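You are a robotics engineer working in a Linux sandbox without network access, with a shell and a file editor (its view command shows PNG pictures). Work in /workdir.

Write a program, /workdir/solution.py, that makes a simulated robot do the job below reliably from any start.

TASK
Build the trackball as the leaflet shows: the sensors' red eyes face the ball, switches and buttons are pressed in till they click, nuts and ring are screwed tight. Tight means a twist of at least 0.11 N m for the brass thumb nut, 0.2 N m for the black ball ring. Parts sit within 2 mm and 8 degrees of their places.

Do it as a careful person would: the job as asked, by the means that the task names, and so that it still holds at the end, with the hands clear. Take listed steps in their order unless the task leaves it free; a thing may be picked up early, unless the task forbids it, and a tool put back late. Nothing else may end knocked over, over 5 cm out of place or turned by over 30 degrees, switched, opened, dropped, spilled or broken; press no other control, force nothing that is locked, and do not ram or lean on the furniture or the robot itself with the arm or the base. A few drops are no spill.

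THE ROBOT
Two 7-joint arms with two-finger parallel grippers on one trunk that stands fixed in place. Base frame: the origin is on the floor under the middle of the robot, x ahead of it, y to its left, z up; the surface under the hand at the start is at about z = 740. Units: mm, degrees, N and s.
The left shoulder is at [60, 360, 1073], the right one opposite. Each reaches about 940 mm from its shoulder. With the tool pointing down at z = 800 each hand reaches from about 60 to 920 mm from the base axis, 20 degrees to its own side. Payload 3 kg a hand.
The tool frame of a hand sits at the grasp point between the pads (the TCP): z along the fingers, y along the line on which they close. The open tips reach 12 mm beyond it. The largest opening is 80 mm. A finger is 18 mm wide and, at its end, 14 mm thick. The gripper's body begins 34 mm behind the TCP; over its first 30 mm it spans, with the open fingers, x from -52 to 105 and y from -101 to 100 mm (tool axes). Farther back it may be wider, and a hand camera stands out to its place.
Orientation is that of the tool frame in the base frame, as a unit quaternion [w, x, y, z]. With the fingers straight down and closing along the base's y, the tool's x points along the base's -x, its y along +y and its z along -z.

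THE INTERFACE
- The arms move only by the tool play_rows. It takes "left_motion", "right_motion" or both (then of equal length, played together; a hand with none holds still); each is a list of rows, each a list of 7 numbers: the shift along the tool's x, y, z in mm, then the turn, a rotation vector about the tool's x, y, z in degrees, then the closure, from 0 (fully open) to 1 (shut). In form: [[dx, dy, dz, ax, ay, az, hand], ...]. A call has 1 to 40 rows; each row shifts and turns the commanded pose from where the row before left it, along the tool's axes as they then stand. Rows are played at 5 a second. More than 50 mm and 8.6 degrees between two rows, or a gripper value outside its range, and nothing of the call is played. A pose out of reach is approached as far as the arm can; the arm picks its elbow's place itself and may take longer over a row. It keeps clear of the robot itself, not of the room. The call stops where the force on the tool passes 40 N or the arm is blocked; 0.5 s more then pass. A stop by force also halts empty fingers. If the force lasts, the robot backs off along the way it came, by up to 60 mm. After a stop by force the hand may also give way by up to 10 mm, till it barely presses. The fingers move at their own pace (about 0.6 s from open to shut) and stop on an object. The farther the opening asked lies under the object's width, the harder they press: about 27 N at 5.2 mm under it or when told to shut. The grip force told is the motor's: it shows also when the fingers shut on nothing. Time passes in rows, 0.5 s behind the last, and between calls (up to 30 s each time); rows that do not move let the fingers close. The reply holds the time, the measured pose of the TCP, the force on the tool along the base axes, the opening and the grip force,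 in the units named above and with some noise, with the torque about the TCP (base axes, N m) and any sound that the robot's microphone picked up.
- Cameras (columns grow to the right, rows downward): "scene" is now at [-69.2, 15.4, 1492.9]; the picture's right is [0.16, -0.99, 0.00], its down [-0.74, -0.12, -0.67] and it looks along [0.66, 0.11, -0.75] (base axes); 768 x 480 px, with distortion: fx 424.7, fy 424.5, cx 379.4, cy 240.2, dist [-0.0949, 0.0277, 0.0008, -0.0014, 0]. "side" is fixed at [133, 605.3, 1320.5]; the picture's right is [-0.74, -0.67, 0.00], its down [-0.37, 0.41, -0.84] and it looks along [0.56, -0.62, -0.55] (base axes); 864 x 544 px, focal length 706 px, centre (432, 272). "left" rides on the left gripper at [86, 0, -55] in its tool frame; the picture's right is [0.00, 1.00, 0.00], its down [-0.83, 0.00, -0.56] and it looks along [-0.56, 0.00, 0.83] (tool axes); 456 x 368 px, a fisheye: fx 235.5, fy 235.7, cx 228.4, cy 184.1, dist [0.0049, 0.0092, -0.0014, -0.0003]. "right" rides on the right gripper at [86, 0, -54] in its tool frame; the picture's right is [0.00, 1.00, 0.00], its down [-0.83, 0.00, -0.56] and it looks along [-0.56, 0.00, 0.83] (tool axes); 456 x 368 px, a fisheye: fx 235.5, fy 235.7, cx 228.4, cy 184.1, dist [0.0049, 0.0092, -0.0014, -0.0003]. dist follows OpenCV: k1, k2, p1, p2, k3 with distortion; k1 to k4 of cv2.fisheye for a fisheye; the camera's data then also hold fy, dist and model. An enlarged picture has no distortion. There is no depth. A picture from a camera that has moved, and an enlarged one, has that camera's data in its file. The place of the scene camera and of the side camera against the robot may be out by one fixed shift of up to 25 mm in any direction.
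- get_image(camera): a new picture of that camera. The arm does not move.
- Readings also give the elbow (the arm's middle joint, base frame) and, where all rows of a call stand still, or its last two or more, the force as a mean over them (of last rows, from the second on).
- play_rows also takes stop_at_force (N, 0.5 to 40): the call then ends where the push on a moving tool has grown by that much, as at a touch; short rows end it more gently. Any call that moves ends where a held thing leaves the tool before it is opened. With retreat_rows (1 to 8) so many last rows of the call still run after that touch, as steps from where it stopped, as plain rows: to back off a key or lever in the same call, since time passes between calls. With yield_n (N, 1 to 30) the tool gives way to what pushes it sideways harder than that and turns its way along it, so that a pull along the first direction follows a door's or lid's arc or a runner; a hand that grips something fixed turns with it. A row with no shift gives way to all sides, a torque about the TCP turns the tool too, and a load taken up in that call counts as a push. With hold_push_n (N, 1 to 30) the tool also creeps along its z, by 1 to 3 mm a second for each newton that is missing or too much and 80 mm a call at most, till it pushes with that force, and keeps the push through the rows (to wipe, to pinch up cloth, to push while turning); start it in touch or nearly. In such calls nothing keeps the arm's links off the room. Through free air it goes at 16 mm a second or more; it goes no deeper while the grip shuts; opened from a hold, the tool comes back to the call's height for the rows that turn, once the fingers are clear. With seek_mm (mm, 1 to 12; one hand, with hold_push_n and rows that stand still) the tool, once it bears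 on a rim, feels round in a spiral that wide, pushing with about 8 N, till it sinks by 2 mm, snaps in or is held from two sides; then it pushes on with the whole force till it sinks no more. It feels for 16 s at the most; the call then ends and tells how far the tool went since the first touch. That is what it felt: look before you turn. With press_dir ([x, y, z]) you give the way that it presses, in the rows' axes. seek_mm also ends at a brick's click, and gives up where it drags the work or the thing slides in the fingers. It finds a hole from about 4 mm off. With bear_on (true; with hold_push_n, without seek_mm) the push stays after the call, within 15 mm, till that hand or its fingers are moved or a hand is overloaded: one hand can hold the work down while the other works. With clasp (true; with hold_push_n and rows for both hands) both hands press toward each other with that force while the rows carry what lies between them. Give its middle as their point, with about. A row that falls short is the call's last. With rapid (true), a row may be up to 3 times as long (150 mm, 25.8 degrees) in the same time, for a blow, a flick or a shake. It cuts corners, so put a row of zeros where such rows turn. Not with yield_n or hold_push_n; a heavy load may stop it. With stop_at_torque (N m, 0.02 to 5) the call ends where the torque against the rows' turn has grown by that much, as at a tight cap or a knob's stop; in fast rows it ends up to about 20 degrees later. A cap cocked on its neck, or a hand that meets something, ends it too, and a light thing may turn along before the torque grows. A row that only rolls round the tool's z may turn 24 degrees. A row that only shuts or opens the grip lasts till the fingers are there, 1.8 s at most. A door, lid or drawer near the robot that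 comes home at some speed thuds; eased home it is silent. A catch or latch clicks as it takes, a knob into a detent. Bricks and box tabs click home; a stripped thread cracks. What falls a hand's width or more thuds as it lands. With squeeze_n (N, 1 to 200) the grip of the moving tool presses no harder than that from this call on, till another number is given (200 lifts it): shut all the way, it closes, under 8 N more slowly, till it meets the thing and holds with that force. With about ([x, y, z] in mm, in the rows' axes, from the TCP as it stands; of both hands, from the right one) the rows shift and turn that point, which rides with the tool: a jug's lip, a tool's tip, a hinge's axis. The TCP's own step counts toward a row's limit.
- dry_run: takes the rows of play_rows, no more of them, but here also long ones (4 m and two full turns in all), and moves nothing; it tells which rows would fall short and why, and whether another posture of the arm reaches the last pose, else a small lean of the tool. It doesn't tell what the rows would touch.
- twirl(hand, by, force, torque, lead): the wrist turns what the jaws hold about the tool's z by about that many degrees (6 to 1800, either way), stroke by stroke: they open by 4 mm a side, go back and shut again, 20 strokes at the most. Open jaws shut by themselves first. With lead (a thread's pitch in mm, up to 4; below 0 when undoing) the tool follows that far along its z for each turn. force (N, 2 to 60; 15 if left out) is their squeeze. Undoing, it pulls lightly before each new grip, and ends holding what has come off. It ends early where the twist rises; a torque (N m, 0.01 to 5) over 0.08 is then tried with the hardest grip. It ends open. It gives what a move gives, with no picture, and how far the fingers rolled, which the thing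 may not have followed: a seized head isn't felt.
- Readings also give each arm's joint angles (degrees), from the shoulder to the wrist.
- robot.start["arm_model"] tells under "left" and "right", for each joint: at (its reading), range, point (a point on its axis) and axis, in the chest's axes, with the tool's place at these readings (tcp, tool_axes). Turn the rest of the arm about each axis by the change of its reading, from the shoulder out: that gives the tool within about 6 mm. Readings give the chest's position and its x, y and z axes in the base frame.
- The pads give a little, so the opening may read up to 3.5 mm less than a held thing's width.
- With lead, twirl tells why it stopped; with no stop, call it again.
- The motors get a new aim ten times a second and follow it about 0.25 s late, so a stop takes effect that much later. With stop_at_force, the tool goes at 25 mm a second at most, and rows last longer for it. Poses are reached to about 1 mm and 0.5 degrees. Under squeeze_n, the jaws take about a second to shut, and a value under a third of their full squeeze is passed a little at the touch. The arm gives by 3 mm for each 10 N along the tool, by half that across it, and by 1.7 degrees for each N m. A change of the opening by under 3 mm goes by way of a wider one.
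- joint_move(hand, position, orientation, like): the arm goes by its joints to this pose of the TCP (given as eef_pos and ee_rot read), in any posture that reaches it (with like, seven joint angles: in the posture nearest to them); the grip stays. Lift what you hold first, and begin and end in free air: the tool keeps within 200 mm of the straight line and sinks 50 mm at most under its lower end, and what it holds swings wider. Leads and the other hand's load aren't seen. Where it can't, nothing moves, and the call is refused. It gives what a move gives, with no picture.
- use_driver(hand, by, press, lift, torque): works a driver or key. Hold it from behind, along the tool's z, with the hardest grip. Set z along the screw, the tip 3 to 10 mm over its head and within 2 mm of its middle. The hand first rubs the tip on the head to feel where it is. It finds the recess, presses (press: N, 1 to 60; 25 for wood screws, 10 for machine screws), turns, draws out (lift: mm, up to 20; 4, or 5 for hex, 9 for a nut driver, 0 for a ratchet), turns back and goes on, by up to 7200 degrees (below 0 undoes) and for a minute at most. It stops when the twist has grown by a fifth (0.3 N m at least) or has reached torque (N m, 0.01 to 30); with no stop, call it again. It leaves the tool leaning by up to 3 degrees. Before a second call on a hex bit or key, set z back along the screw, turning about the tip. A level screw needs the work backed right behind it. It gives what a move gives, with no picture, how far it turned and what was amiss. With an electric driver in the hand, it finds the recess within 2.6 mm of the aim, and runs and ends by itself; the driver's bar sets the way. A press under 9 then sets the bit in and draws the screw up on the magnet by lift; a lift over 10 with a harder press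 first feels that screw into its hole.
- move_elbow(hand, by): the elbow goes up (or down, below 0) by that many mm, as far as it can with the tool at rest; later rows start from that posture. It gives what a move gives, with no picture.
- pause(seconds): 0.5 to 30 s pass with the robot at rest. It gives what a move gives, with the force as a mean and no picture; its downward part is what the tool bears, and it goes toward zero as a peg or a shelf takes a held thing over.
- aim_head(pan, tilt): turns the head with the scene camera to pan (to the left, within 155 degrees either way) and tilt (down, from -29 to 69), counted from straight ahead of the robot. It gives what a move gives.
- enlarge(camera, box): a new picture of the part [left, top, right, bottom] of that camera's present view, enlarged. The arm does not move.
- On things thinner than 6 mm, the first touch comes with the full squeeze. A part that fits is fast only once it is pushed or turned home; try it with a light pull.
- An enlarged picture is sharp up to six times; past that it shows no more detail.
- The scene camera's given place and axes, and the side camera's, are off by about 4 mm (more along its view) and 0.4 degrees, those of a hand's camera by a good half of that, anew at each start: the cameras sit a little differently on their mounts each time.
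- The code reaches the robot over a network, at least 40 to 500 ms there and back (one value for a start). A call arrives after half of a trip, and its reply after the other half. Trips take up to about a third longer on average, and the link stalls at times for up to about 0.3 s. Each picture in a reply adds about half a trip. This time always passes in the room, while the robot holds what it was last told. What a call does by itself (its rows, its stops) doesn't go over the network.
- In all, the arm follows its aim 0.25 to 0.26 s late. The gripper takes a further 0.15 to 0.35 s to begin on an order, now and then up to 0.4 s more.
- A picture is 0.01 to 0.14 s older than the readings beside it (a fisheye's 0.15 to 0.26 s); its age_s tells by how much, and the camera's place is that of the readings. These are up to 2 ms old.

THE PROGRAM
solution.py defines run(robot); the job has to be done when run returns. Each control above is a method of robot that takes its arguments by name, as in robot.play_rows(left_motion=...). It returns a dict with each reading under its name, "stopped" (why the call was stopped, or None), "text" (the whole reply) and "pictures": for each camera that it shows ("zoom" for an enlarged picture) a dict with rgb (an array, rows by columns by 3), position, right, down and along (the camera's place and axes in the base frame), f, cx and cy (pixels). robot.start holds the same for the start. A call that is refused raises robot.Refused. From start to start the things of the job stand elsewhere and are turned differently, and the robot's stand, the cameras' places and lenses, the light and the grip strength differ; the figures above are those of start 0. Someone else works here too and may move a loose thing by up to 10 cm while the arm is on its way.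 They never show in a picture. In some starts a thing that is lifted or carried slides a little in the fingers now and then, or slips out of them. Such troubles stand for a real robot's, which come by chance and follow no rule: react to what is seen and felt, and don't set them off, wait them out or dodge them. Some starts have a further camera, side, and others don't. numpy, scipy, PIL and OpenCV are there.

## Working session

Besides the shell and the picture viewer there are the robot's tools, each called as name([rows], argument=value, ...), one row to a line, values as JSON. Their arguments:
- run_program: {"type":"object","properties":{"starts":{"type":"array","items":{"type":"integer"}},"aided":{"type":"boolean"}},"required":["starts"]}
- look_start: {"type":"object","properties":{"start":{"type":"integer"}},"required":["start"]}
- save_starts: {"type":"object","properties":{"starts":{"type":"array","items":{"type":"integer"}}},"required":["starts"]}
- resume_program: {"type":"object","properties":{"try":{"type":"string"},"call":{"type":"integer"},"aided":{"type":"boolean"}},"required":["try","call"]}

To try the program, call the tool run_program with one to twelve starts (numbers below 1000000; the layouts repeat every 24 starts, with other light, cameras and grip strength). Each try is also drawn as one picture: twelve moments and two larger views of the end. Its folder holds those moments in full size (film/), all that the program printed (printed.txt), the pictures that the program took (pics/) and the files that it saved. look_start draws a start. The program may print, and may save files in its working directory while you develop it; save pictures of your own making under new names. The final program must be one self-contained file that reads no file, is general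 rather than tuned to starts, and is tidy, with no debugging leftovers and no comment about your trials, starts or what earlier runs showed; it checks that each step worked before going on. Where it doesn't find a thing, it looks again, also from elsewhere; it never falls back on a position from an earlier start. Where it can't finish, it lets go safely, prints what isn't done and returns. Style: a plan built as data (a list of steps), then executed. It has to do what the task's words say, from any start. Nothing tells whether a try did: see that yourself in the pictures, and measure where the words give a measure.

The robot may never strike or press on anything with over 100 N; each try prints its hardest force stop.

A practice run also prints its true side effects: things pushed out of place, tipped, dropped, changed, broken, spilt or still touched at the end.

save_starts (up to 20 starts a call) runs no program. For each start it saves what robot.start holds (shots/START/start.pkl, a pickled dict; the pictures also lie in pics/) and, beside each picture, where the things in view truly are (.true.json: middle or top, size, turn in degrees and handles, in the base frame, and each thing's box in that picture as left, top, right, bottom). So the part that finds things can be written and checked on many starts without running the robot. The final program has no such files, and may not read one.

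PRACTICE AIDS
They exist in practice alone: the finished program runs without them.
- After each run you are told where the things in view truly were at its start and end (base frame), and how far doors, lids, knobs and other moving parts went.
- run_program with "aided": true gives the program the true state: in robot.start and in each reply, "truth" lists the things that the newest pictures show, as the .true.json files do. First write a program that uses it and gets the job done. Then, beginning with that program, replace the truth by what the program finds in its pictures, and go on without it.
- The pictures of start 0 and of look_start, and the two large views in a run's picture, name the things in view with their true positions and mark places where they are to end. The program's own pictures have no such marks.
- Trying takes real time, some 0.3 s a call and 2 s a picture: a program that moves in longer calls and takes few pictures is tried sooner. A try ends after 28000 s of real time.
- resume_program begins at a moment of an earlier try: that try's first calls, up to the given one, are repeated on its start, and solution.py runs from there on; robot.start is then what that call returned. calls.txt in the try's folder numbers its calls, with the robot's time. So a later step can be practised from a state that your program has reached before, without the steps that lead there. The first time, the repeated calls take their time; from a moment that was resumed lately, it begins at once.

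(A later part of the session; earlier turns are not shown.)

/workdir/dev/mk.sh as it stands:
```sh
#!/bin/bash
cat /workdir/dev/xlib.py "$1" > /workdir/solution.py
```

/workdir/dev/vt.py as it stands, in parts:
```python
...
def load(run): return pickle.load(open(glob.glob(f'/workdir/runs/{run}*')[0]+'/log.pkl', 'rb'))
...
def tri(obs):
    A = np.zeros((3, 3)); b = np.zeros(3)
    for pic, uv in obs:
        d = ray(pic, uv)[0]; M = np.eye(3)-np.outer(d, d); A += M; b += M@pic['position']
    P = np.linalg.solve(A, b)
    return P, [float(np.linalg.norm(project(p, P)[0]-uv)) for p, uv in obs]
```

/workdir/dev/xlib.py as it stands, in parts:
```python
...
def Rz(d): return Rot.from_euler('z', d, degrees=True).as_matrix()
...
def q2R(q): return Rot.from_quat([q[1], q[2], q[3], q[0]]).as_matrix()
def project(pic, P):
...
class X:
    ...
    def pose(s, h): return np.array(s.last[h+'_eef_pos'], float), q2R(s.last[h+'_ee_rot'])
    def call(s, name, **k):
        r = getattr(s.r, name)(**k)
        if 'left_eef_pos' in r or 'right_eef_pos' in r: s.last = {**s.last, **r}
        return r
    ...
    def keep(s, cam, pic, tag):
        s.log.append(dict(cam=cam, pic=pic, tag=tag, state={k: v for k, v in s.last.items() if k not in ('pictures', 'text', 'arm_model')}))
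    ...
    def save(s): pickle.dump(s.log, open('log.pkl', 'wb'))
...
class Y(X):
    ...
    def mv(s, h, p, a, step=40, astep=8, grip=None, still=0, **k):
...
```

View /workdir/pics/a.png

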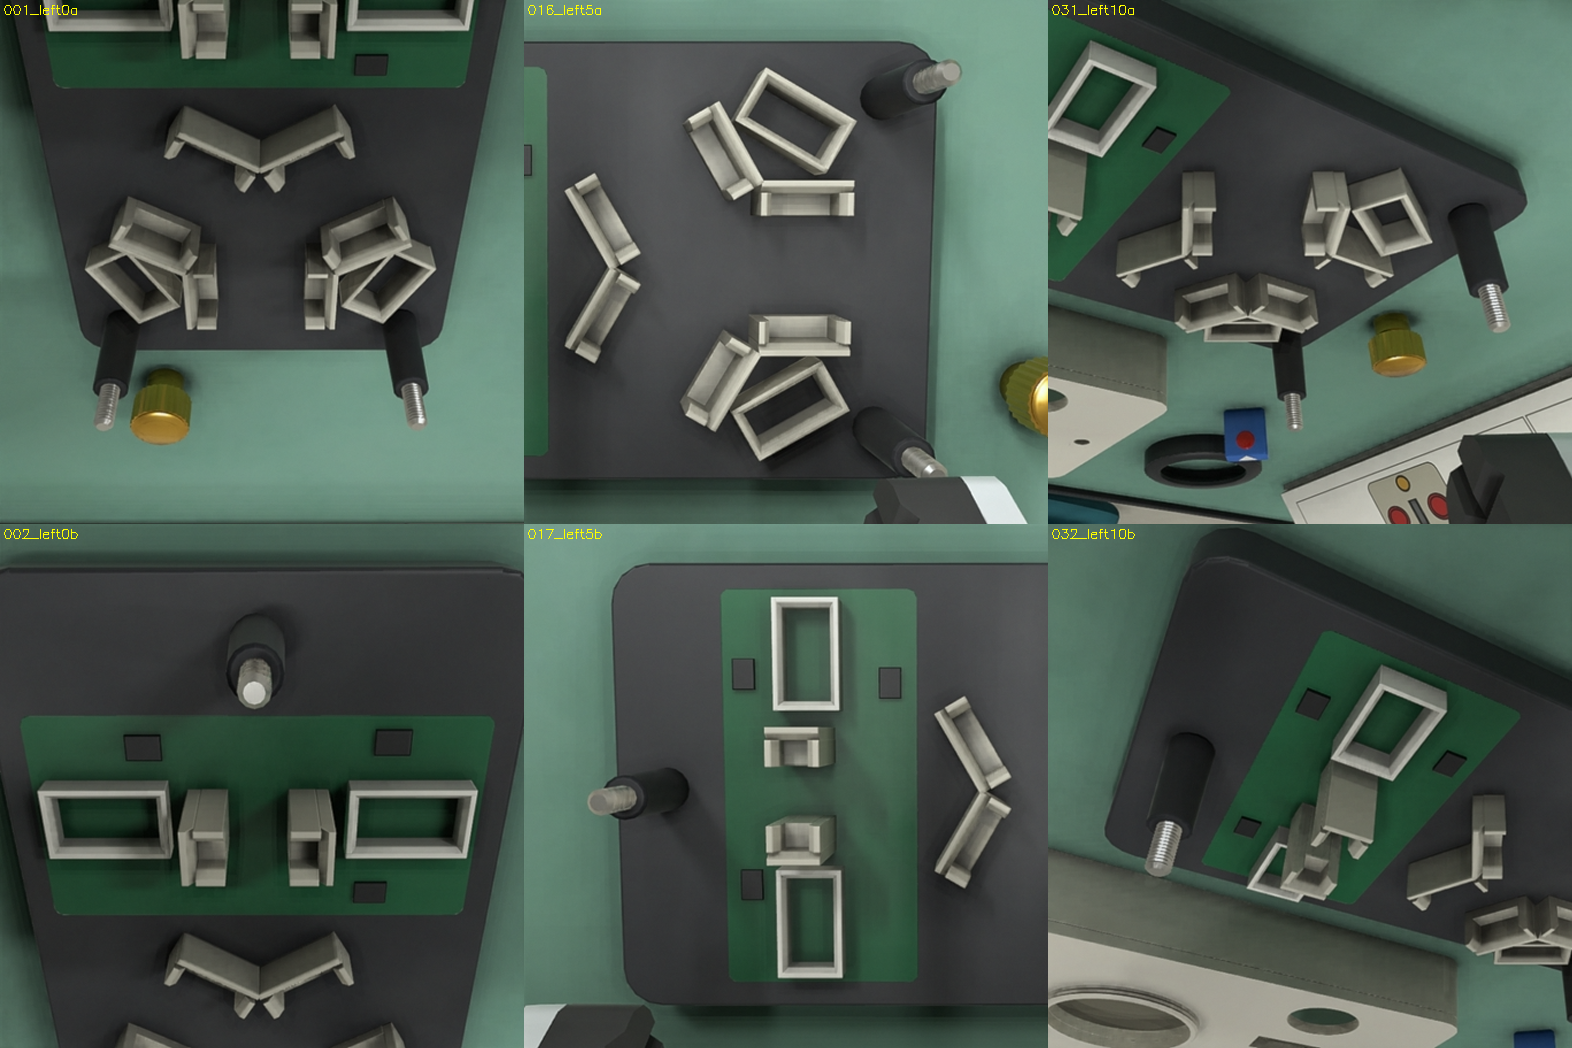

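```bash
cd /workdir; cat > dev/fit0.py <<'E'
from vt import *
from scipy.optimize import least_squares
def box(x0,x1,y0,y1,z0,z1): return np.array([[x,y,z] for x in (x0,x1) for y in (y0,y1) for z in (z0,z1)],float)
def lathe(prof,n=32):
    a=np.arange(n)*2*np.pi/n
    return np.vstack([np.c_[r*np.cos(a),r*np.sin(a),np.full(n,z)] for r,z in prof])
def slab(hx,hy,r,zs,n=5):
    out=[]
    for k,(sx,sy) in enumerate([(1,1),(-1,1),(-1,-1),(1,-1)]):
        a=np.radians(90*k+np.linspace(0,90,n))
        for z in zs: out.append(np.c_[sx*(hx-r)+r*np.cos(a),sy*(hy-r)+r*np.sin(a),np.full(n,z)])
    return np.vstack(out)
def put(V,x=0,y=0,z=0,yaw=0): return V@Rz(yaw).T+[x,y,z]
def corrected(pic,Rt,c):
    Q=Rot.from_rotvec(Rt@np.radians(c[3:])).as_matrix(); q=dict(pic)
    q['position']=pic['position']+Rt@c[:3]
    for k in ('right','down','along'): q[k]=Q@pic[k]
    return q
def channels(rgb):
    f=rgb.astype(np.float32); R,G,B=f[...,0],f[...,1],f[...,2]
    return dict(white=np.minimum(R,G), green=G-(R+B)/2, dark=-G, blue=B-(R+G)/2, teal=(G+B)/2-R, red=R-G, brass=(R+G)/2-B, grey=-(G-(R+B)/2), lum=(R+G+B)/3)
def inside(hull,pts):
    a=hull; b=np.roll(hull,-1,0); t=b-a; L=np.linalg.norm(t,axis=1); ok=L>1e-6
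    n=np.c_[t[ok,1],-t[ok,0]]/L[ok,None]
    return (pts@n.T-(a[ok]*n).sum(1)).max(1)
def samples(pic,solids,spacing=5,margin=2.5):
    uvs=[project(pic,V) for V,_,_ in solids]
    idx=[cv2.convexHull(u.astype(np.float32),returnPoints=False)[:,0] for u in uvs]
    hulls=[u[i] for u,i in zip(uvs,idx)]; out=[]
    for s,(V,ch,layer) in enumerate(solids):
        if ch is None: continue
        h=hulls[s]; t=np.roll(h,-1,0)-h; L=np.linalg.norm(t,axis=1); cum=np.r_[0,np.cumsum(L)]
        d=np.arange(spacing/2,cum[-1],spacing); e=np.searchsorted(cum,d)-1; f=(d-cum[e])/L[e]
        uv=h[e]+t[e]*f[:,None]; n=np.c_[t[e,1],-t[e,0]]/L[e,None]
        H,W=pic['rgb'].shape[:2]; ok=(uv>8).all(1)&(uv<[W-9,H-9]).all(1)
        for o,(_,_,l2) in enumerate(solids):
            if o!=s and l2>=layer and ok.any(): ok&=inside(hulls[o],uv+n*margin)>(margin if l2>layer else 1.0)
        if ok.any(): out.append((s,idx[s][e][ok],np.roll(idx[s],-1)[e][ok],f[ok],uv[ok],n[ok]))
    return out
def edges(img,uv,n,reach,thr=2.0):
    t=np.arange(-reach-1,reach+1.01,0.5); tang=np.c_[-n[:,1],n[:,0]]
    pr=0
    for o in (-1.5,0,1.5):
        P=(uv[:,None]+o*tang[:,None]+t[None,:,None]*n[:,None]).astype(np.float32)-OFF
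        pr=pr+cv2.remap(img,P[...,0],P[...,1],cv2.INTER_LINEAR)/3
    g=(pr[:,:-2]-pr[:,2:]); tt=t[1:-1]
    k=np.argmax(g[:,1:-1]*np.exp(-0.5*(tt[1:-1]/(0.8*reach))**2),1)+1; r=np.arange(len(k))
    for _ in range(2):
        k=np.clip(k+np.where((g[r,k+1]>g[r,k]),1,np.where(g[r,k-1]>g[r,k],-1,0)),1,g.shape[1]-2)
    a,b,c=g[r,k-1],g[r,k],g[r,k+1]; den=a-2*b+c
    sub=np.where(den<-1e-6,0.5*(a-c)/np.minimum(den,-1e-6),0)
    return tt[k]+0.5*np.clip(sub,-1,1),(b>thr)&(b>=a)&(b>=c)
OFF=np.float32(0.0)
def joint(views,model,x0,free,reaches,prior=None,verbose=True,spacing=6,thr=2.0):
    """views: list of (camfn(x)->pic, channels); model(x)->solids in world"""
    x=dict(x0); 
    def vec(x): return np.array([x[k] for k in free],float)
    def unv(v): return {**x,**dict(zip(free,v))}
    for reach in reaches:
        S=model(x); obs=[]
        off=np.r_[0,np.cumsum([len(s[0]) for s in S])]
        for cf,ch in views:
            pic=cf(x); I=[];J=[];F=[];U=[];N=[];Q=[]
            for s,i,j,f,uv,n in samples(pic,S,spacing):
                d,ok=edges(ch[S[s][1]],uv,n,reach,thr)
                I.append(i[ok]+off[s]);J.append(j[ok]+off[s]);F.append(f[ok]);U.append((uv+n*d[:,None])[ok]);N.append(n[ok]);Q.append(np.full(ok.sum(),s))
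            obs.append([np.concatenate(a) for a in (I,J,F,U,N,Q)] if I else None)
        def res(v,split=False):
            y=unv(v); V=np.vstack([s[0] for s in model(y)]); r=[]
            for (cf,_),o in zip(views,obs):
                if o is None: r.append(np.zeros(0)); continue
                I,J,F,U,N,_=o; uv=project(cf(y),V)
                r.append((((uv[I]*(1-F[:,None])+uv[J]*F[:,None])-U)*N).sum(1))
            if split: return r
            return np.concatenate(r+[[(y[k]-m)/sd for k,(m,sd) in (prior or {}).items()]])
        v=vec(x); sc=max(0.4,reach/5)
        for it in range(4):
            r=res(v); Jm=np.stack([(res(v+1e-3*e)-r)/1e-3 for e in np.eye(len(v))],1) if it%2==0 else Jm
            w=1/(1+(r/sc)**2); v=v-np.linalg.solve((Jm.T*w)@Jm+1e-3*np.eye(len(v)),(Jm.T*w)@r)
        x=unv(v); r=res(v)
        if verbose: print(reach,len(r),'med',np.median(abs(r)).round(3),'inl',(abs(r)<1).mean().round(3))
    return x,res(v,True),obs
def draw(pic,S,scale=1):
    im=cv2.resize(pic['rgb'][...,::-1],None,fx=scale,fy=scale,interpolation=cv2.INTER_CUBIC)
    for s,i,j,f,uv,n in samples(pic,S,4):
        for p in uv: cv2.circle(im,tuple(np.round(((p-OFF+.5)*scale-.5)*16).astype(int)),12,(0,0,255),-1,cv2.LINE_AA,4)
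    return im
def cal(x,h): return np.array([x[h[0]+str(i)] for i in range(6)])
def view(e,ch=None):
    h=e['cam']; Rt=q2R(e['state'][h+'_ee_rot'])
    return (lambda x:corrected(e['pic'],Rt,cal(x,h))), channels(cv2.GaussianBlur(e['pic']['rgb'].astype(np.float32),(0,0),0.7))
E
cat > dev/fitbase.py <<'E'
from fit0 import *
import json
L=load('005')
def model(x):
    S=[]
    S.append((slab(x['bx'],x['by'],x['br'],[0,-9]),'dark',0))
    S.append((put(slab(x['pcx'],x['pcy'],2,[0,0.3]),x['pcu']),'green',1))
    for sg in (1,-1):
        S.append((put(box(-x['sx'],x['sx'],-x['sy'],x['sy'],0.3,x['sh']),x['su'],sg*x['sv']),'white',2))
        S.append((put(box(-x['fx'],x['fx'],sg*x['f0'],sg*x['f1'],0.3,x['fh']),x['fu']),'white',2))
        S.append((put(box(x['kr']-x['kx'],x['kr']+x['kx'],-x['ky'],x['ky'],0,x['kh']),x['cu'],0,0,sg*x['ka']),'white',2))
        for a in (0,120,240):
            S.append((put(box(x['rr']-x['rx'],x['rr']+x['rx'],sg*x['r2'],sg*x['r1'],0,x['rh']),x['cu'],0,0,a),'white',2))
            for q in (1,-1):
                S.append((put(box(x['rr']+q*(x['rx']-2.2),x['rr']+q*x['rx'],sg*x['r0'],sg*x['r1'],0,x['rh2']),x['cu'],0,0,a),'white',2))
            S.append((put(box(x['rr']-x['rx'],x['rr']+x['rx'],sg*x['r0'],sg*x['r1'],0,x['rf']),x['cu'],0,0,a),'white',2))
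    for u,v in ((x['p0'],0),(x['p1'],x['pv']),(x['p1'],-x['pv'])):
        S.append((put(lathe([(x['pr'],0),(x['pr'],x['ph'])],24),u,v),'dark',2))
        S.append((put(lathe([(x['tr'],x['ph']),(x['tr'],x['th']-1),(x['tr']-1,x['th'])],24),u,v),'grey',3))
    return [(put(V,x['X'],x['Y'],x['Z'],x['A']),c,l) for V,c,l in S]
x=dict(X=632,Y=20,Z=757,A=0,bx=78,by=50,br=8,pcx=22,pcy=45,pcu=-32,sx=7.4,sy=12.4,sh=6,su=-34,sv=30,fu=-34,fx=5.4,f0=5.7,f1=14,fh=20,kr=37,kx=6.5,ky=11.5,kh=7,ka=60,cu=30,rr=18,rx=10.4,r0=11,r1=19,r2=16.7,rh=12,rh2=12,rf=4,p0=-66,p1=67,pv=39,pr=4.5,ph=22,tr=2.5,th=34)
for h in 'lr':
    for i in range(6): x[h+str(i)]=0
C=[h+str(i) for h in 'lr' for i in range(6)]
if __name__=='__main__':
    E=[e for e in L if e['tag'][-1] in 'ab' and e['tag'][:4] in('left','righ')]
    V=[view(e) for e in E]
    x,r,o=joint(V,model,x,['X','Y','Z','A']+C,[16,12,8],spacing=12); print({k:round(float(v),2) for k,v in x.items()})
    x,r,o=joint(V,model,x,[k for k in x if k not in('rf',)],[8,6,4,3,2],spacing=10); print({k:round(float(v),2) for k,v in x.items()})
    print([(e['tag'],round(float(np.median(abs(q))),2)) for e,q in zip(E,r)])
    json.dump(x,open('/workdir/dev/base0.json','w'))
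    cv2.imwrite('/workdir/pics/a.png',np.vstack([np.hstack([draw(V[i][0](x),model(x),1.15) for i in row]) for row in ((0,10,20),(1,11,21))]))
E
cd dev; time python3 fitbase.py
```

```text
16 9827 med 1.682 inl 0.319
12 9699 med 1.246 inl 0.418
8 9017 med 1.085 inl 0.47
{'X': 633.43, 'Y': 20.29, 'Z': 758.65, 'A': -0.05, 'bx': 78.0, 'by': 50.0, 'br': 8.0, 'pcx': 22.0, 'pcy': 45.0, 'pcu': -32.0, 'sx': 7.4, 'sy': 12.4, 'sh': 6.0, 'su': -34.0, 'sv': 30.0, 'fu': -34.0, 'fx': 5.4, 'f0': 5.7, 'f1': 14.0, 'fh': 20.0, 'kr': 37.0, 'kx': 6.5, 'ky': 11.5, 'kh': 7.0, 'ka': 60.0, 'cu': 30.0, 'rr': 18.0, 'rx': 10.4, 'r0': 0.07, 'r1': 1.08, 'r2': -2.88, 'rh': 12.0, 'rh2': 12.0, 'rf': 4.0, 'p0': -66.0, 'p1': 67.0, 'pv': 39.0, 'pr': 4.5, 'ph': 22.0, 'tr': 2.5, 'th': 34.0, 'l0': -1.0, 'l1': 1.7, 'l2': 2.44, 'l3': -0.06, 'l4': 0.03, 'l5': 0.07, 'r3': -0.24, 'r4': 0.02, 'r5': 0.08}
8 10835 med 0.571 inl 0.702
6 10844 med 0.549 inl 0.738
4 10594 med 0.512 inl 0.768
3 10282 med 0.473 inl 0.793
2 9828 med 0.419 inl 0.822
{'X': 633.39, 'Y': 20.23, 'Z': 758.3, 'A': -0.04, 'bx': 79.64, 'by': 51.27, 'br': 8.96, 'pcx': 22.25, 'pcy': 45.53, 'pcu': -32.36, 'sx': 7.32, 'sy': 12.34, 'sh': 5.89, 'su': -34.4, 'sv': 30.4, 'fu': -34.4, 'fx': 5.5, 'f0': 6.11, 'f1': 14.22, 'fh': 20.46, 'kr': 36.53, 'kx': 5.5, 'ky': 11.17, 'kh': 8.75, 'ka': 60.3, 'cu': 29.93, 'rr': 19.38, 'rx': 9.63, 'r0': 1.52, 'r1': 1.12, 'r2': -5.36, 'rh': 12.49, 'rh2': 14.31, 'rf': 4.0, 'p0': -67.78, 'p1': 66.76, 'pv': 38.43, 'pr': 4.56, 'ph': 22.29, 'tr': 2.47, 'th': 33.21, 'l0': 0.5, 'l1': 1.73, 'l2': 0.12, 'l3': -0.06, 'l4': 0.07, 'l5': 0.08, 'r3': -0.2, 'r4': 0.09, 'r5': 0.03}
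[('left0a', 0.22), ('left0b', 0.18), ('left1a', 0.29), ('left1b', 0.12), ('left2a', 0.48), ('left2b', 0.59), ('left3a', 0.44), ('left3b', 0.35), ('left4a', 1.0), ('left4b', 0.88), ('left5a', 0.66), ('left5b', 0.31), ('left6a', 0.85), ('left6b', 0.42), ('left7a', 0.81), ('left7b', 0.4), ('left8a', 0.54), ('left8b', 0.31), ('left9a', 1.03), ('left9b', 0.77), ('left10a', 0.32), ('left10b', 0.37), ('right0a', 0.72), ('right0b', 0.21), ('right1a', 0.35), ('right1b', 0.41), ('right2a', 0.45), ('right2b', 0.47), ('right3a', 0.35), ('right3b', 0.3), ('right4a', 0.78), ('right4b', 0.47), ('right5a', 0.63), ('right5b', 0.33), ('right6a', 0.56), ('right6b', 0.24), ('right7a', 0.65), ('right7b', 0.56), ('right8a', 0.36), ('right8b', 0.55), ('right9a', 0.6), ('right9b', 0.5), ('right10a', 0.33), ('right10b', 0.3)]
real	0m22.759s
user	0m22.481s
sys	0m0.678s
```

View /workdir/pics/a.png

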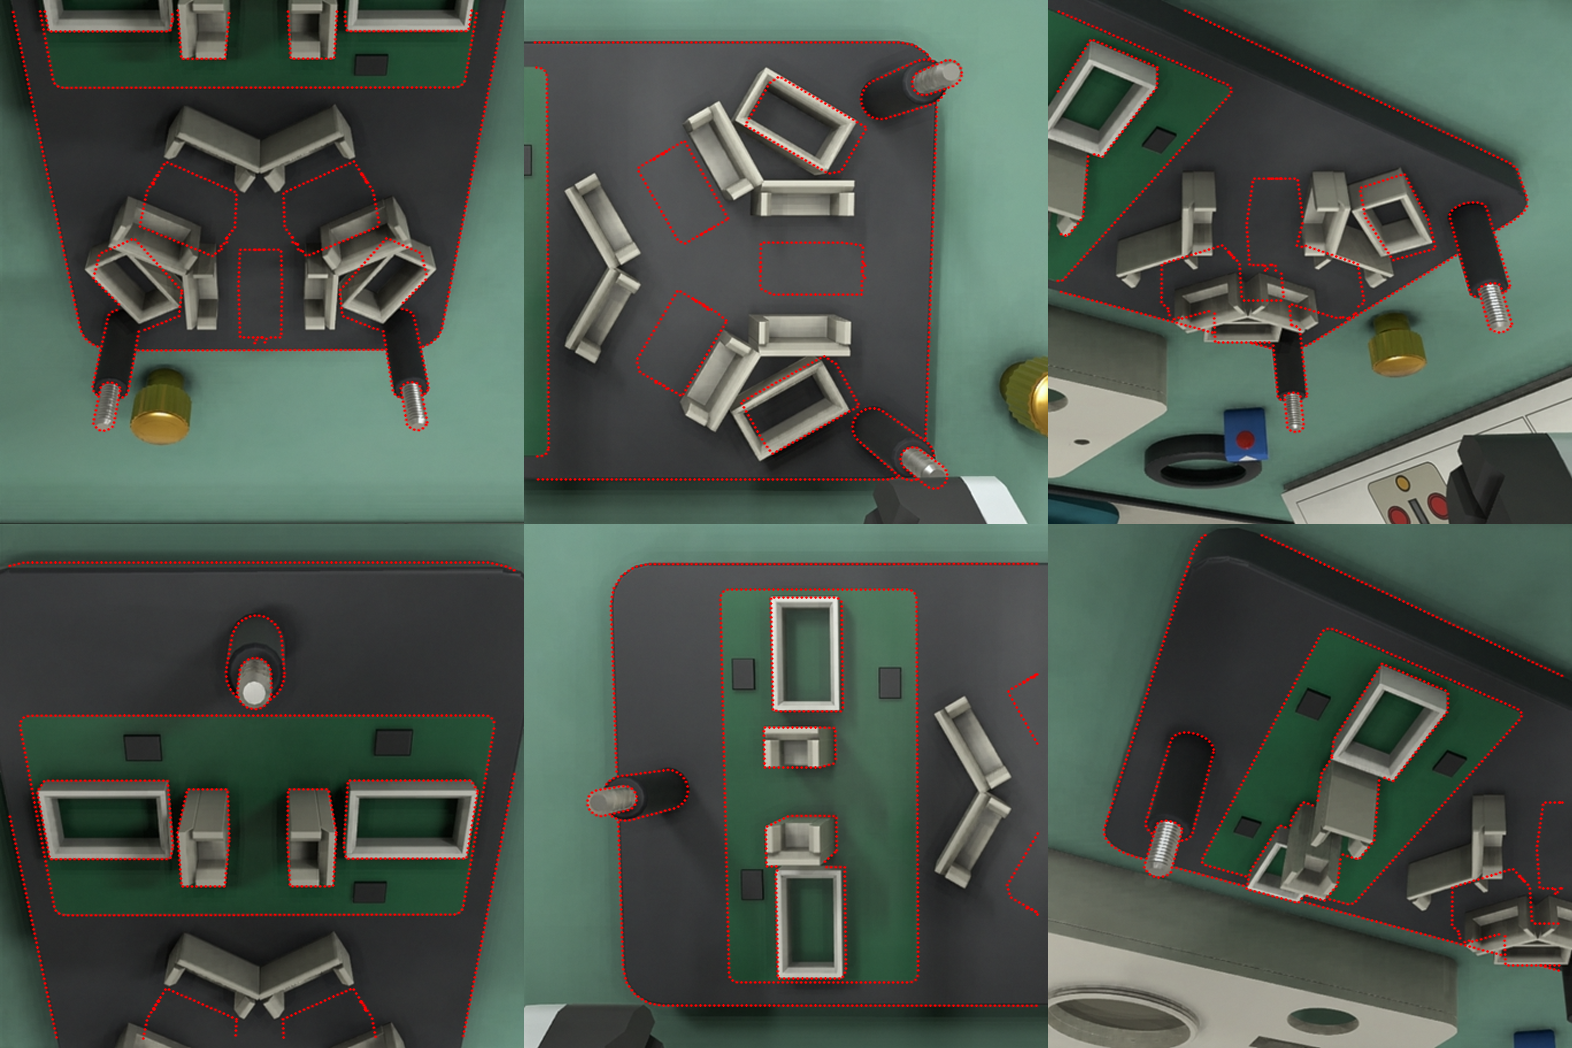

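```bash
cd /workdir/dev; python3 - <<'E'
s=open('fitbase.py').read()
s=s.replace("x['r0']","x['q0']").replace("x['r1']","x['q1']").replace("x['r2']","x['q2']").replace("r0=11,r1=19,r2=16.7","q0=11,q1=19,q2=16.7")
s=s.replace("X=632,Y=20,Z=757","X=633.5,Y=20,Z=758").replace("kr=37,kx=6.5,ky=11.5,kh=7,ka=60,cu=30,rr=18","kr=36,kx=6.5,ky=11.5,kh=7,ka=60,cu=28,rr=18")
s=s.replace("if __name__=='__main__':","if __name__=='__main__':\n    import fit0; fit0.OFF=np.float32(sys.argv[1])")
open('fitbase.py','w').write(s)
E
(python3 fitbase.py 0 | tail -3 > o0.txt &  python3 fitbase.py 0.5 | tail -3 > o5.txt; wait); cat o0.txt o5.txt
```

```text
2 14921 med 0.48 inl 0.789
{'X': 633.37, 'Y': 20.2, 'Z': 758.37, 'A': -0.07, 'bx': 79.21, 'by': 51.01, 'br': 8.85, 'pcx': 22.14, 'pcy': 45.28, 'pcu': -32.19, 'sx': 7.28, 'sy': 12.28, 'sh': 5.8, 'su': -34.21, 'sv': 30.26, 'fu': -34.21, 'fx': 5.48, 'f0': 6.07, 'f1': 14.17, 'fh': 20.26, 'kr': 37.14, 'kx': 6.49, 'ky': 11.48, 'kh': 8.55, 'ka': 60.1, 'cu': 26.27, 'rr': 20.67, 'rx': 9.96, 'q0': 11.74, 'q1': 19.06, 'q2': 18.13, 'rh': 11.51, 'rh2': 11.38, 'rf': 4.0, 'p0': -67.42, 'p1': 66.45, 'pv': 38.24, 'pr': 4.54, 'ph': 22.16, 'tr': 2.43, 'th': 33.03, 'l0': 0.1, 'l1': 1.83, 'l2': 0.84, 'l3': -0.06, 'l4': 0.05, 'l5': 0.14, 'r0': 0.97, 'r1': 1.03, 'r2': -4.59, 'r3': -0.21, 'r4': 0.09, 'r5': -0.0}
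[('left0a', 0.37), ('left0b', 0.34), ('left1a', 0.27), ('left1b', 0.18), ('left2a', 0.72), ('left2b', 0.68), ('left3a', 0.4), ('left3b', 0.37), ('left4a', 1.06), ('left4b', 1.0), ('left5a', 0.54), ('left5b', 0.37), ('left6a', 0.59), ('left6b', 0.41), ('left7a', 0.59), ('left7b', 0.39), ('left8a', 0.58), ('left8b', 0.38), ('left9a', 1.07), ('left9b', 0.93), ('left10a', 0.44), ('left10b', 0.5), ('right0a', 0.72), ('right0b', 0.27), ('right1a', 0.3), ('right1b', 0.5), ('right2a', 0.55), ('right2b', 0.58), ('right3a', 0.24), ('right3b', 0.31), ('right4a', 0.67), ('right4b', 0.58), ('right5a', 0.58), ('right5b', 0.41), ('right6a', 0.34), ('right6b', 0.25), ('right7a', 0.87), ('right7b', 0.71), ('right8a', 0.48), ('right8b', 0.48), ('right9a', 0.54), ('right9b', 0.47), ('right10a', 0.3), ('right10b', 0.26)]
2 14903 med 0.476 inl 0.789
{'X': 633.37, 'Y': 20.2, 'Z': 758.38, 'A': -0.06, 'bx': 79.26, 'by': 51.04, 'br': 8.89, 'pcx': 22.16, 'pcy': 45.32, 'pcu': -32.21, 'sx': 7.29, 'sy': 12.29, 'sh': 5.79, 'su': -34.24, 'sv': 30.28, 'fu': -34.24, 'fx': 5.49, 'f0': 6.08, 'f1': 14.17, 'fh': 20.27, 'kr': 37.16, 'kx': 6.5, 'ky': 11.49, 'kh': 8.56, 'ka': 60.09, 'cu': 26.3, 'rr': 20.69, 'rx': 9.96, 'q0': 11.75, 'q1': 19.08, 'q2': 18.13, 'rh': 11.52, 'rh2': 11.39, 'rf': 4.0, 'p0': -67.47, 'p1': 66.5, 'pv': 38.25, 'pr': 4.55, 'ph': 22.17, 'tr': 2.42, 'th': 33.04, 'l0': 0.21, 'l1': 1.76, 'l2': 0.76, 'l3': -0.04, 'l4': 0.07, 'l5': 0.15, 'r0': 1.06, 'r1': 0.96, 'r2': -4.69, 'r3': -0.19, 'r4': 0.13, 'r5': -0.0}
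[('left0a', 0.37), ('left0b', 0.3), ('left1a', 0.26), ('left1b', 0.18), ('left2a', 0.74), ('left2b', 0.67), ('left3a', 0.41), ('left3b', 0.37), ('left4a', 1.07), ('left4b', 0.99), ('left5a', 0.52), ('left5b', 0.38), ('left6a', 0.62), ('left6b', 0.39), ('left7a', 0.59), ('left7b', 0.4), ('left8a', 0.59), ('left8b', 0.4), ('left9a', 1.09), ('left9b', 0.92), ('left10a', 0.45), ('left10b', 0.47), ('right0a', 0.72), ('right0b', 0.26), ('right1a', 0.31), ('right1b', 0.51), ('right2a', 0.54), ('right2b', 0.58), ('right3a', 0.22), ('right3b', 0.32), ('right4a', 0.68), ('right4b', 0.63), ('right5a', 0.59), ('right5b', 0.41), ('right6a', 0.34), ('right6b', 0.24), ('right7a', 0.88), ('right7b', 0.7), ('right8a', 0.48), ('right8b', 0.48), ('right9a', 0.58), ('right9b', 0.51), ('right10a', 0.27), ('right10b', 0.27)]
```

View /workdir/pics/a.png

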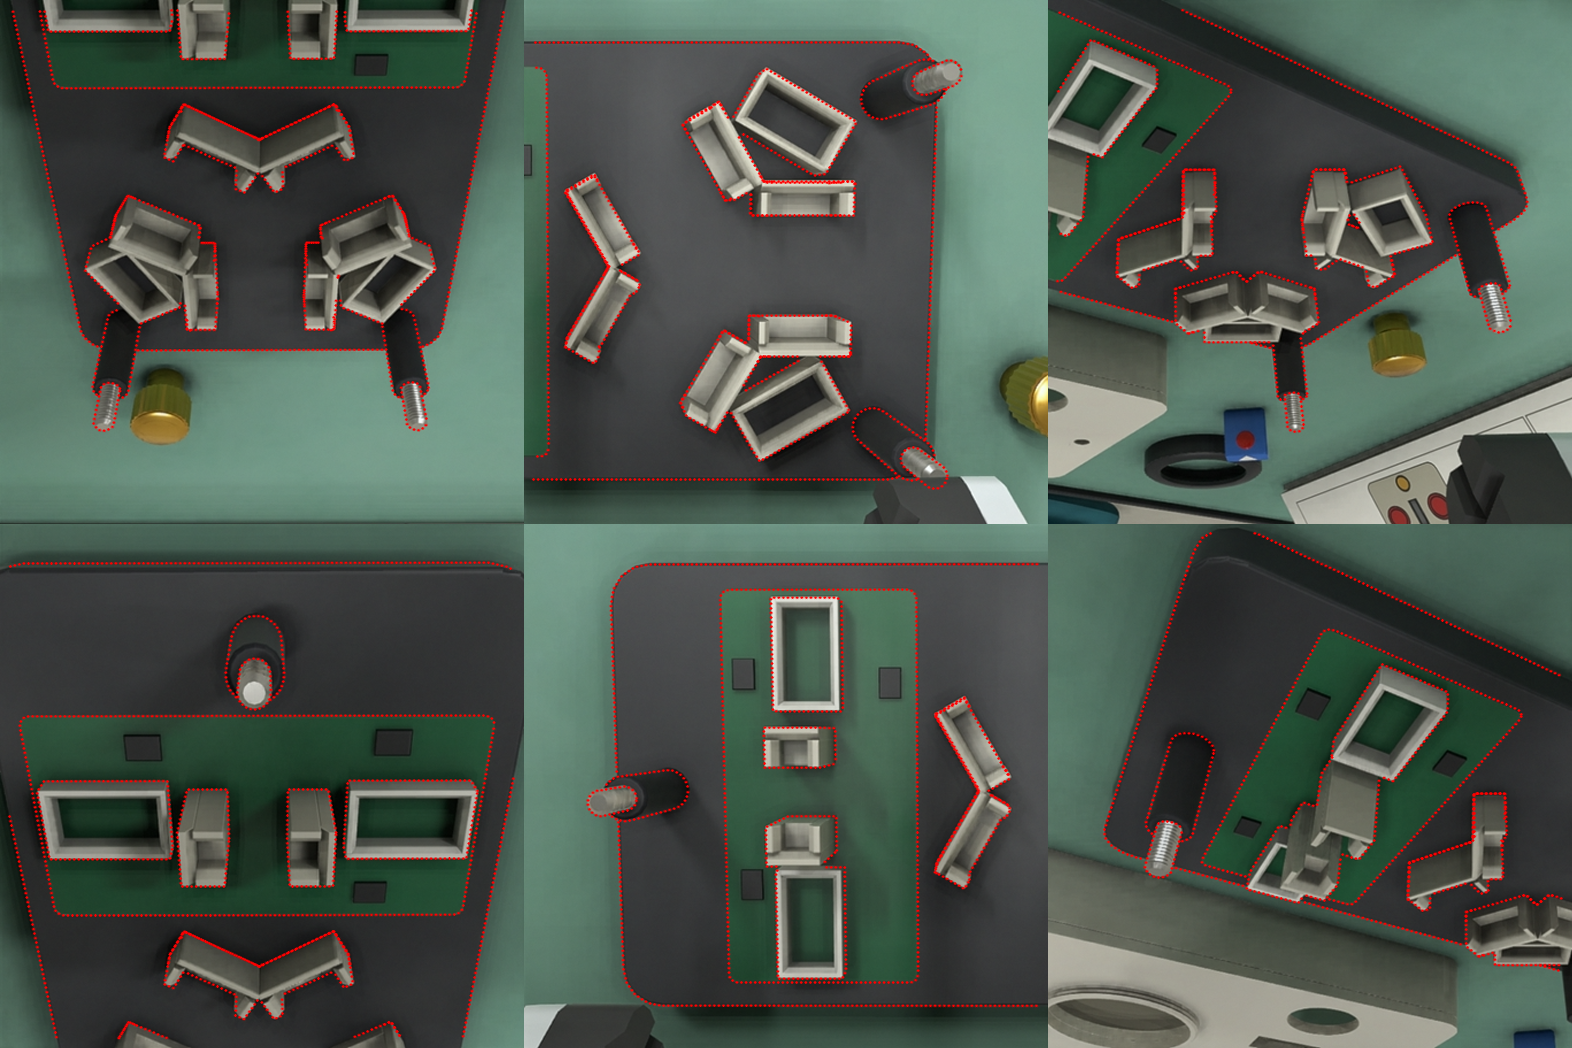

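```bash
cd /workdir/dev; cat > fitbase2.py <<'E'
import fit0
from fitbase import *
fit0.OFF=np.float32(0.5)
x=json.load(open('base0.json'))
for k in 'bx by br pcx pcy pcu sx sy sh su sv fu fx f0 f1 fh kr kx ky kh cu rr rx q0 q1 q2 rh rh2 p0 p1 pv pr ph tr th'.split(): x[k]/=1.007
print({k:round(float(v),2) for k,v in x.items()})
E=[e for e in L if e['tag'][-1] in 'ab' and e['tag'][:4] in('left','righ')]
out=[]
for i in range(0,len(E),2):
    V=[view(e) for e in E[i:i+2]]; h=E[i]['cam']
    y,r,o=joint(V,model,x,[h[0]+str(j) for j in range(6)],[5,3,2],spacing=6,verbose=False)
    Rt=q2R(E[i]['state'][h+'_ee_rot']); c=cal(y,h); pic=E[i]['pic']
    # apparent shift of base point
    P=np.array([633,20,760.]); d=P-pic['position']; sh=Rt@c[:3]+np.cross(Rt@np.radians(c[3:]),d)
    d0=cal(x,h); sh0=Rt@d0[:3]+np.cross(Rt@np.radians(d0[3:]),d)
    print(E[i]['tag'],c,'world',sh-sh0,np.median(abs(np.concatenate(r))).round(2),round(pic['age_s'],2), Rt.T@(pic['position']-E[i]['state'][h+'_eef_pos']))
    out.append((E[i],c))
pickle.dump([(e['cam'],e['state'],{k:v for k,v in e['pic'].items() if k!='rgb'},c) for e,c in out],open('perview.pkl','wb'))
E
python3 fitbase2.py
```

```text
{'X': 633.37, 'Y': 20.2, 'Z': 758.38, 'A': -0.06, 'bx': 78.71, 'by': 50.68, 'br': 8.83, 'pcx': 22.0, 'pcy': 45.01, 'pcu': -31.99, 'sx': 7.24, 'sy': 12.2, 'sh': 5.75, 'su': -34.0, 'sv': 30.07, 'fu': -34.0, 'fx': 5.45, 'f0': 6.03, 'f1': 14.08, 'fh': 20.12, 'kr': 36.9, 'kx': 6.46, 'ky': 11.41, 'kh': 8.5, 'ka': 60.09, 'cu': 26.12, 'rr': 20.54, 'rx': 9.89, 'q0': 11.67, 'q1': 18.94, 'q2': 18.01, 'rh': 11.44, 'rh2': 11.31, 'rf': 4.0, 'p0': -67.0, 'p1': 66.03, 'pv': 37.99, 'pr': 4.52, 'ph': 22.01, 'tr': 2.4, 'th': 32.81, 'l0': 0.21, 'l1': 1.76, 'l2': 0.76, 'l3': -0.04, 'l4': 0.07, 'l5': 0.15, 'r0': 1.06, 'r1': 0.96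, 'r2': -4.69, 'r3': -0.19, 'r4': 0.13, 'r5': -0.0}
left0a [-0.6   1.78  1.71  0.02  0.1   0.14] world [ 0.72 -0.1  -1.01] 0.18 0.25 [ 85.7   0.  -54.3]
left1a [-0.46  2.02  1.75  0.05  0.07  0.2 ] world [ 0.27 -0.06 -1.16] 0.15 0.25 [ 85.33   0.11 -54.52]
left2a [-0.33  1.57  1.79 -0.02  0.09  0.14] world [ 0.43  0.33 -1.06] 0.17 0.22 [ 85.25  -0.42 -54.13]
left3a [-0.34  1.76  1.98  0.03 -0.06  0.13] world [ 0.51 -0.72 -0.99] 0.21 0.24 [ 85.52   0.33 -54.23]
left4a [-0.45  2.31  1.48  0.04  0.09  0.16] world [ 0.34 -0.62 -0.75] 0.25 0.22 [ 85.73  -0.1  -54.24]
left5a [-0.58  1.88  1.8   0.01  0.03  0.17] world [-0.03 -0.29 -1.28] 0.21 0.22 [ 85.74   0.39 -54.31]
left6a [ 0.19  1.93  2.1  -0.02 -0.15  0.14] world [-0.28 -0.5  -0.98] 0.33 0.23 [ 85.54  -0.06 -54.24]
left7a [-0.01  1.57  1.62 -0.09  0.02  0.17] world [-0.35  0.09 -0.76] 0.22 0.22 [ 85.48  -0.35 -54.14]
left8a [-0.38  1.57  1.89 -0.14  0.03  0.09] world [-0.06 -0.16 -1.26] 0.24 0.24 [ 85.87  -0.24 -54.09]
left9a [-0.03  1.39  1.68 -0.17  0.12  0.1 ] world [-0.02 -0.13 -1.02] 0.23 0.24 [ 85.04  -0.59 -54.36]
left10a [-0.22  2.15  1.99  0.09 -0.03  0.12] world [ 0.61 -0.84 -0.73] 0.32 0.23 [ 85.83   0.34 -54.13]
right0a [ 0.35  0.79 -3.5  -0.25  0.12 -0.1 ] world [ 0.73  0.14 -1.17] 0.28 0.23 [ 85.6  -0.2 -54. ]
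right1a [ 0.77  1.17 -3.36 -0.19  0.01  0.05] world [ 0.13  0.13 -1.26] 0.19 0.22 [ 85.12  -0.17 -54.21]
right2a [ 0.81  0.7  -3.24 -0.2  -0.05 -0.02] world [ 0.18 -0.68 -1.16] 0.22 0.22 [ 85.55   0.46 -53.91]
right3a [ 0.39  0.89 -3.56 -0.24  0.09 -0.01] world [ 0.49  0.58 -1.07] 0.22 0.24 [ 85.47  -0.2  -53.9 ]
right4a [ 0.14  0.84 -3.71 -0.28  0.18 -0.03] world [-0.16  0.8  -1.06] 0.2 0.21 [ 85.72  -0.42 -54.12]
right5a [-0.03  0.33 -3.64 -0.36  0.17 -0.1 ] world [ 0.02  0.29 -1.46] 0.26 0.22 [ 85.53  -0.29 -54.39]
right6a [ 0.11  0.48 -3.56 -0.33  0.17 -0.07] world [-0.58  0.6  -1.2 ] 0.22 0.21 [ 86.07  -0.34 -53.65]
right7a [ 0.36  0.33 -3.47 -0.31  0.04 -0.03] world [-0.92  0.27 -1.07] 0.22 0.23 [ 85.99   0.2  -54.07]
right8a [ 0.65  0.21 -3.21 -0.35  0.01 -0.1 ] world [ 0.03  0.19 -1.46] 0.2 0.22 [ 85.63   0.09 -54.47]
right9a [ 1.02  0.65 -2.83 -0.21 -0.16  0.  ] world [-0.61 -0.26 -1.43] 0.19 0.24 [ 85.99   0.25 -54.33]
right10a [ 0.31  0.96 -3.05 -0.18  0.05 -0.06] world [ 0.63  1.27 -1.08] 0.24 0.23 [ 85.88  -0.48 -54.26]
```

```bash
cd /workdir
cat > dev/e4.py <<'E'
def run(robot):
    x = Y(robot)
    B = np.array([633.5, 20, 760.])
    x.mv('right', [480, -380, 1050], [0])
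    x.mv('left', [640, 20, 830], [0], still=2)
    rec = []
    def step(rows, tag, img=False, **k):
        global cmd
        r = x.call('play_rows', left_motion=[list(map(float, w))+[0]*(7-len(w)) for w in rows], **k)
        p, R = x.pose('left'); rec.append((tag, rows, p, R, r['left_joint angles'], r['time']))
        if img:
            r = x.call('enlarge', camera='left', box=[153, 75, 303, 225]); x.keep('left', r['pictures']['zoom'], tag)
    step([[0]], 'z', True)
    for i in range(12): step([[0.25]], 'x+', True)
    for i in range(12): step([[-0.25]], 'x-', True)
    for i in range(8): step([[0, 0.25]], 'y+', True)
    for i in range(8): step([[0, -0.25]], 'y-', True)
    for i in range(10): step([[0, 0, 1]], 'z+', True)
    step([[0, 0, -10]], 'up', True)
    for i in range(3):
        step([[0, 0, -10]], 'up', True); step([[0, 0, 10]], 'down', True)
    for i in range(3):
        step([[0, 0, -10]], 'up'); step([[0, 0, 1]]*10, 'slow', True)
    for i in range(3):
        step([[0, 0, -10]], 'up'); step([[0, 0, 2]]*5, 'saf', True, stop_at_force=5)
    for i in range(3):
        step([[0, 0, -10]], 'up'); step([[0, 0, 2]]*5, 'yield', True, yield_n=3)
    pickle.dump(rec, open('rec.pkl', 'wb')); x.save()
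E
dev/mk.sh dev/e4.py
```

```text
(no output)
```

run_program(starts=[0])

```text
start 0: the program ran to its end; ended at 111 s after 145 calls; force stops 0; side effects: none; picture: runs/006_start0/film.png
truly, at the start (base frame, mm): steel roller middle [568.0, 138.0, 759.0], turned -90.0 degrees; steel roller middle [616.0, 138.0, 759.0], turned -90.0 degrees; steel roller middle [664.0, 138.0, 759.0], turned -90.0 degrees; blue sensor middle [745.0, -107.0, 757.0], turned -140.0 degrees; blue sensor middle [644.0, -209.0, 757.0], turned 175.0 degrees; grey scroll wheel middle [732.0, 138.0, 763.0], turned -90.0 degrees; trackball cover middle [603.0, -110.0, 762.0], turned 89.0 degrees; yellow ball middle [792.0, 195.0, 769.0], turned -137.0 degrees; teal click switch middle [495.0, 189.0, 749.0], turned -169.0 degrees; teal click switch middle [704.0, 339.0, 749.0], turned 129.0 degrees; brass thumb nut middle [566.0, 180.0, 756.0], turned 80.0 degrees; brass thumb nut middle [593.0, -210.0, 756.0], turned -56.0 degrees; brass thumb nut middle [741.0, -11.0, 756.0], turned 1.0 degrees; black ball ring middle [760.0, -166.0, 752.0], turned -90.0 degrees; red button middle [397.0, 170.0, 749.0], turned -17.0 degrees; red button middle [498.0, 286.0, 749.0], turned -108.0 degrees
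truly, at the end (base frame, mm): steel roller middle [568.0, 138.0, 759.0], turned -90.0 degrees; steel roller middle [616.0, 138.0, 759.0], turned -90.0 degrees; steel roller middle [664.0, 138.0, 759.0], turned -90.0 degrees; blue sensor middle [745.0, -107.0, 757.0], turned -140.0 degrees; blue sensor middle [644.0, -209.0, 757.0], turned 175.0 degrees; grey scroll wheel middle [732.0, 138.0, 763.0], turned -90.0 degrees; trackball cover middle [603.0, -110.0, 762.0], turned 89.0 degrees; yellow ball middle [792.0, 195.0, 769.0], turned -137.0 degrees; teal click switch middle [495.0, 189.0, 749.0], turned -169.0 degrees; teal click switch middle [704.0, 339.0, 749.0], turned 129.0 degrees; brass thumb nut middle [566.0, 180.0, 756.0], turned 80.0 degrees; brass thumb nut middle [593.0, -210.0, 756.0], turned -56.0 degrees; brass thumb nut middle [741.0, -11.0, 756.0], turned 1.0 degrees; black ball ring middle [760.0, -166.0, 752.0], turned -90.0 degrees; red button middle [397.0, 170.0, 749.0], turned -17.0 degrees; red button middle [498.0, 286.0, 749.0], turned -108.0 degrees
```

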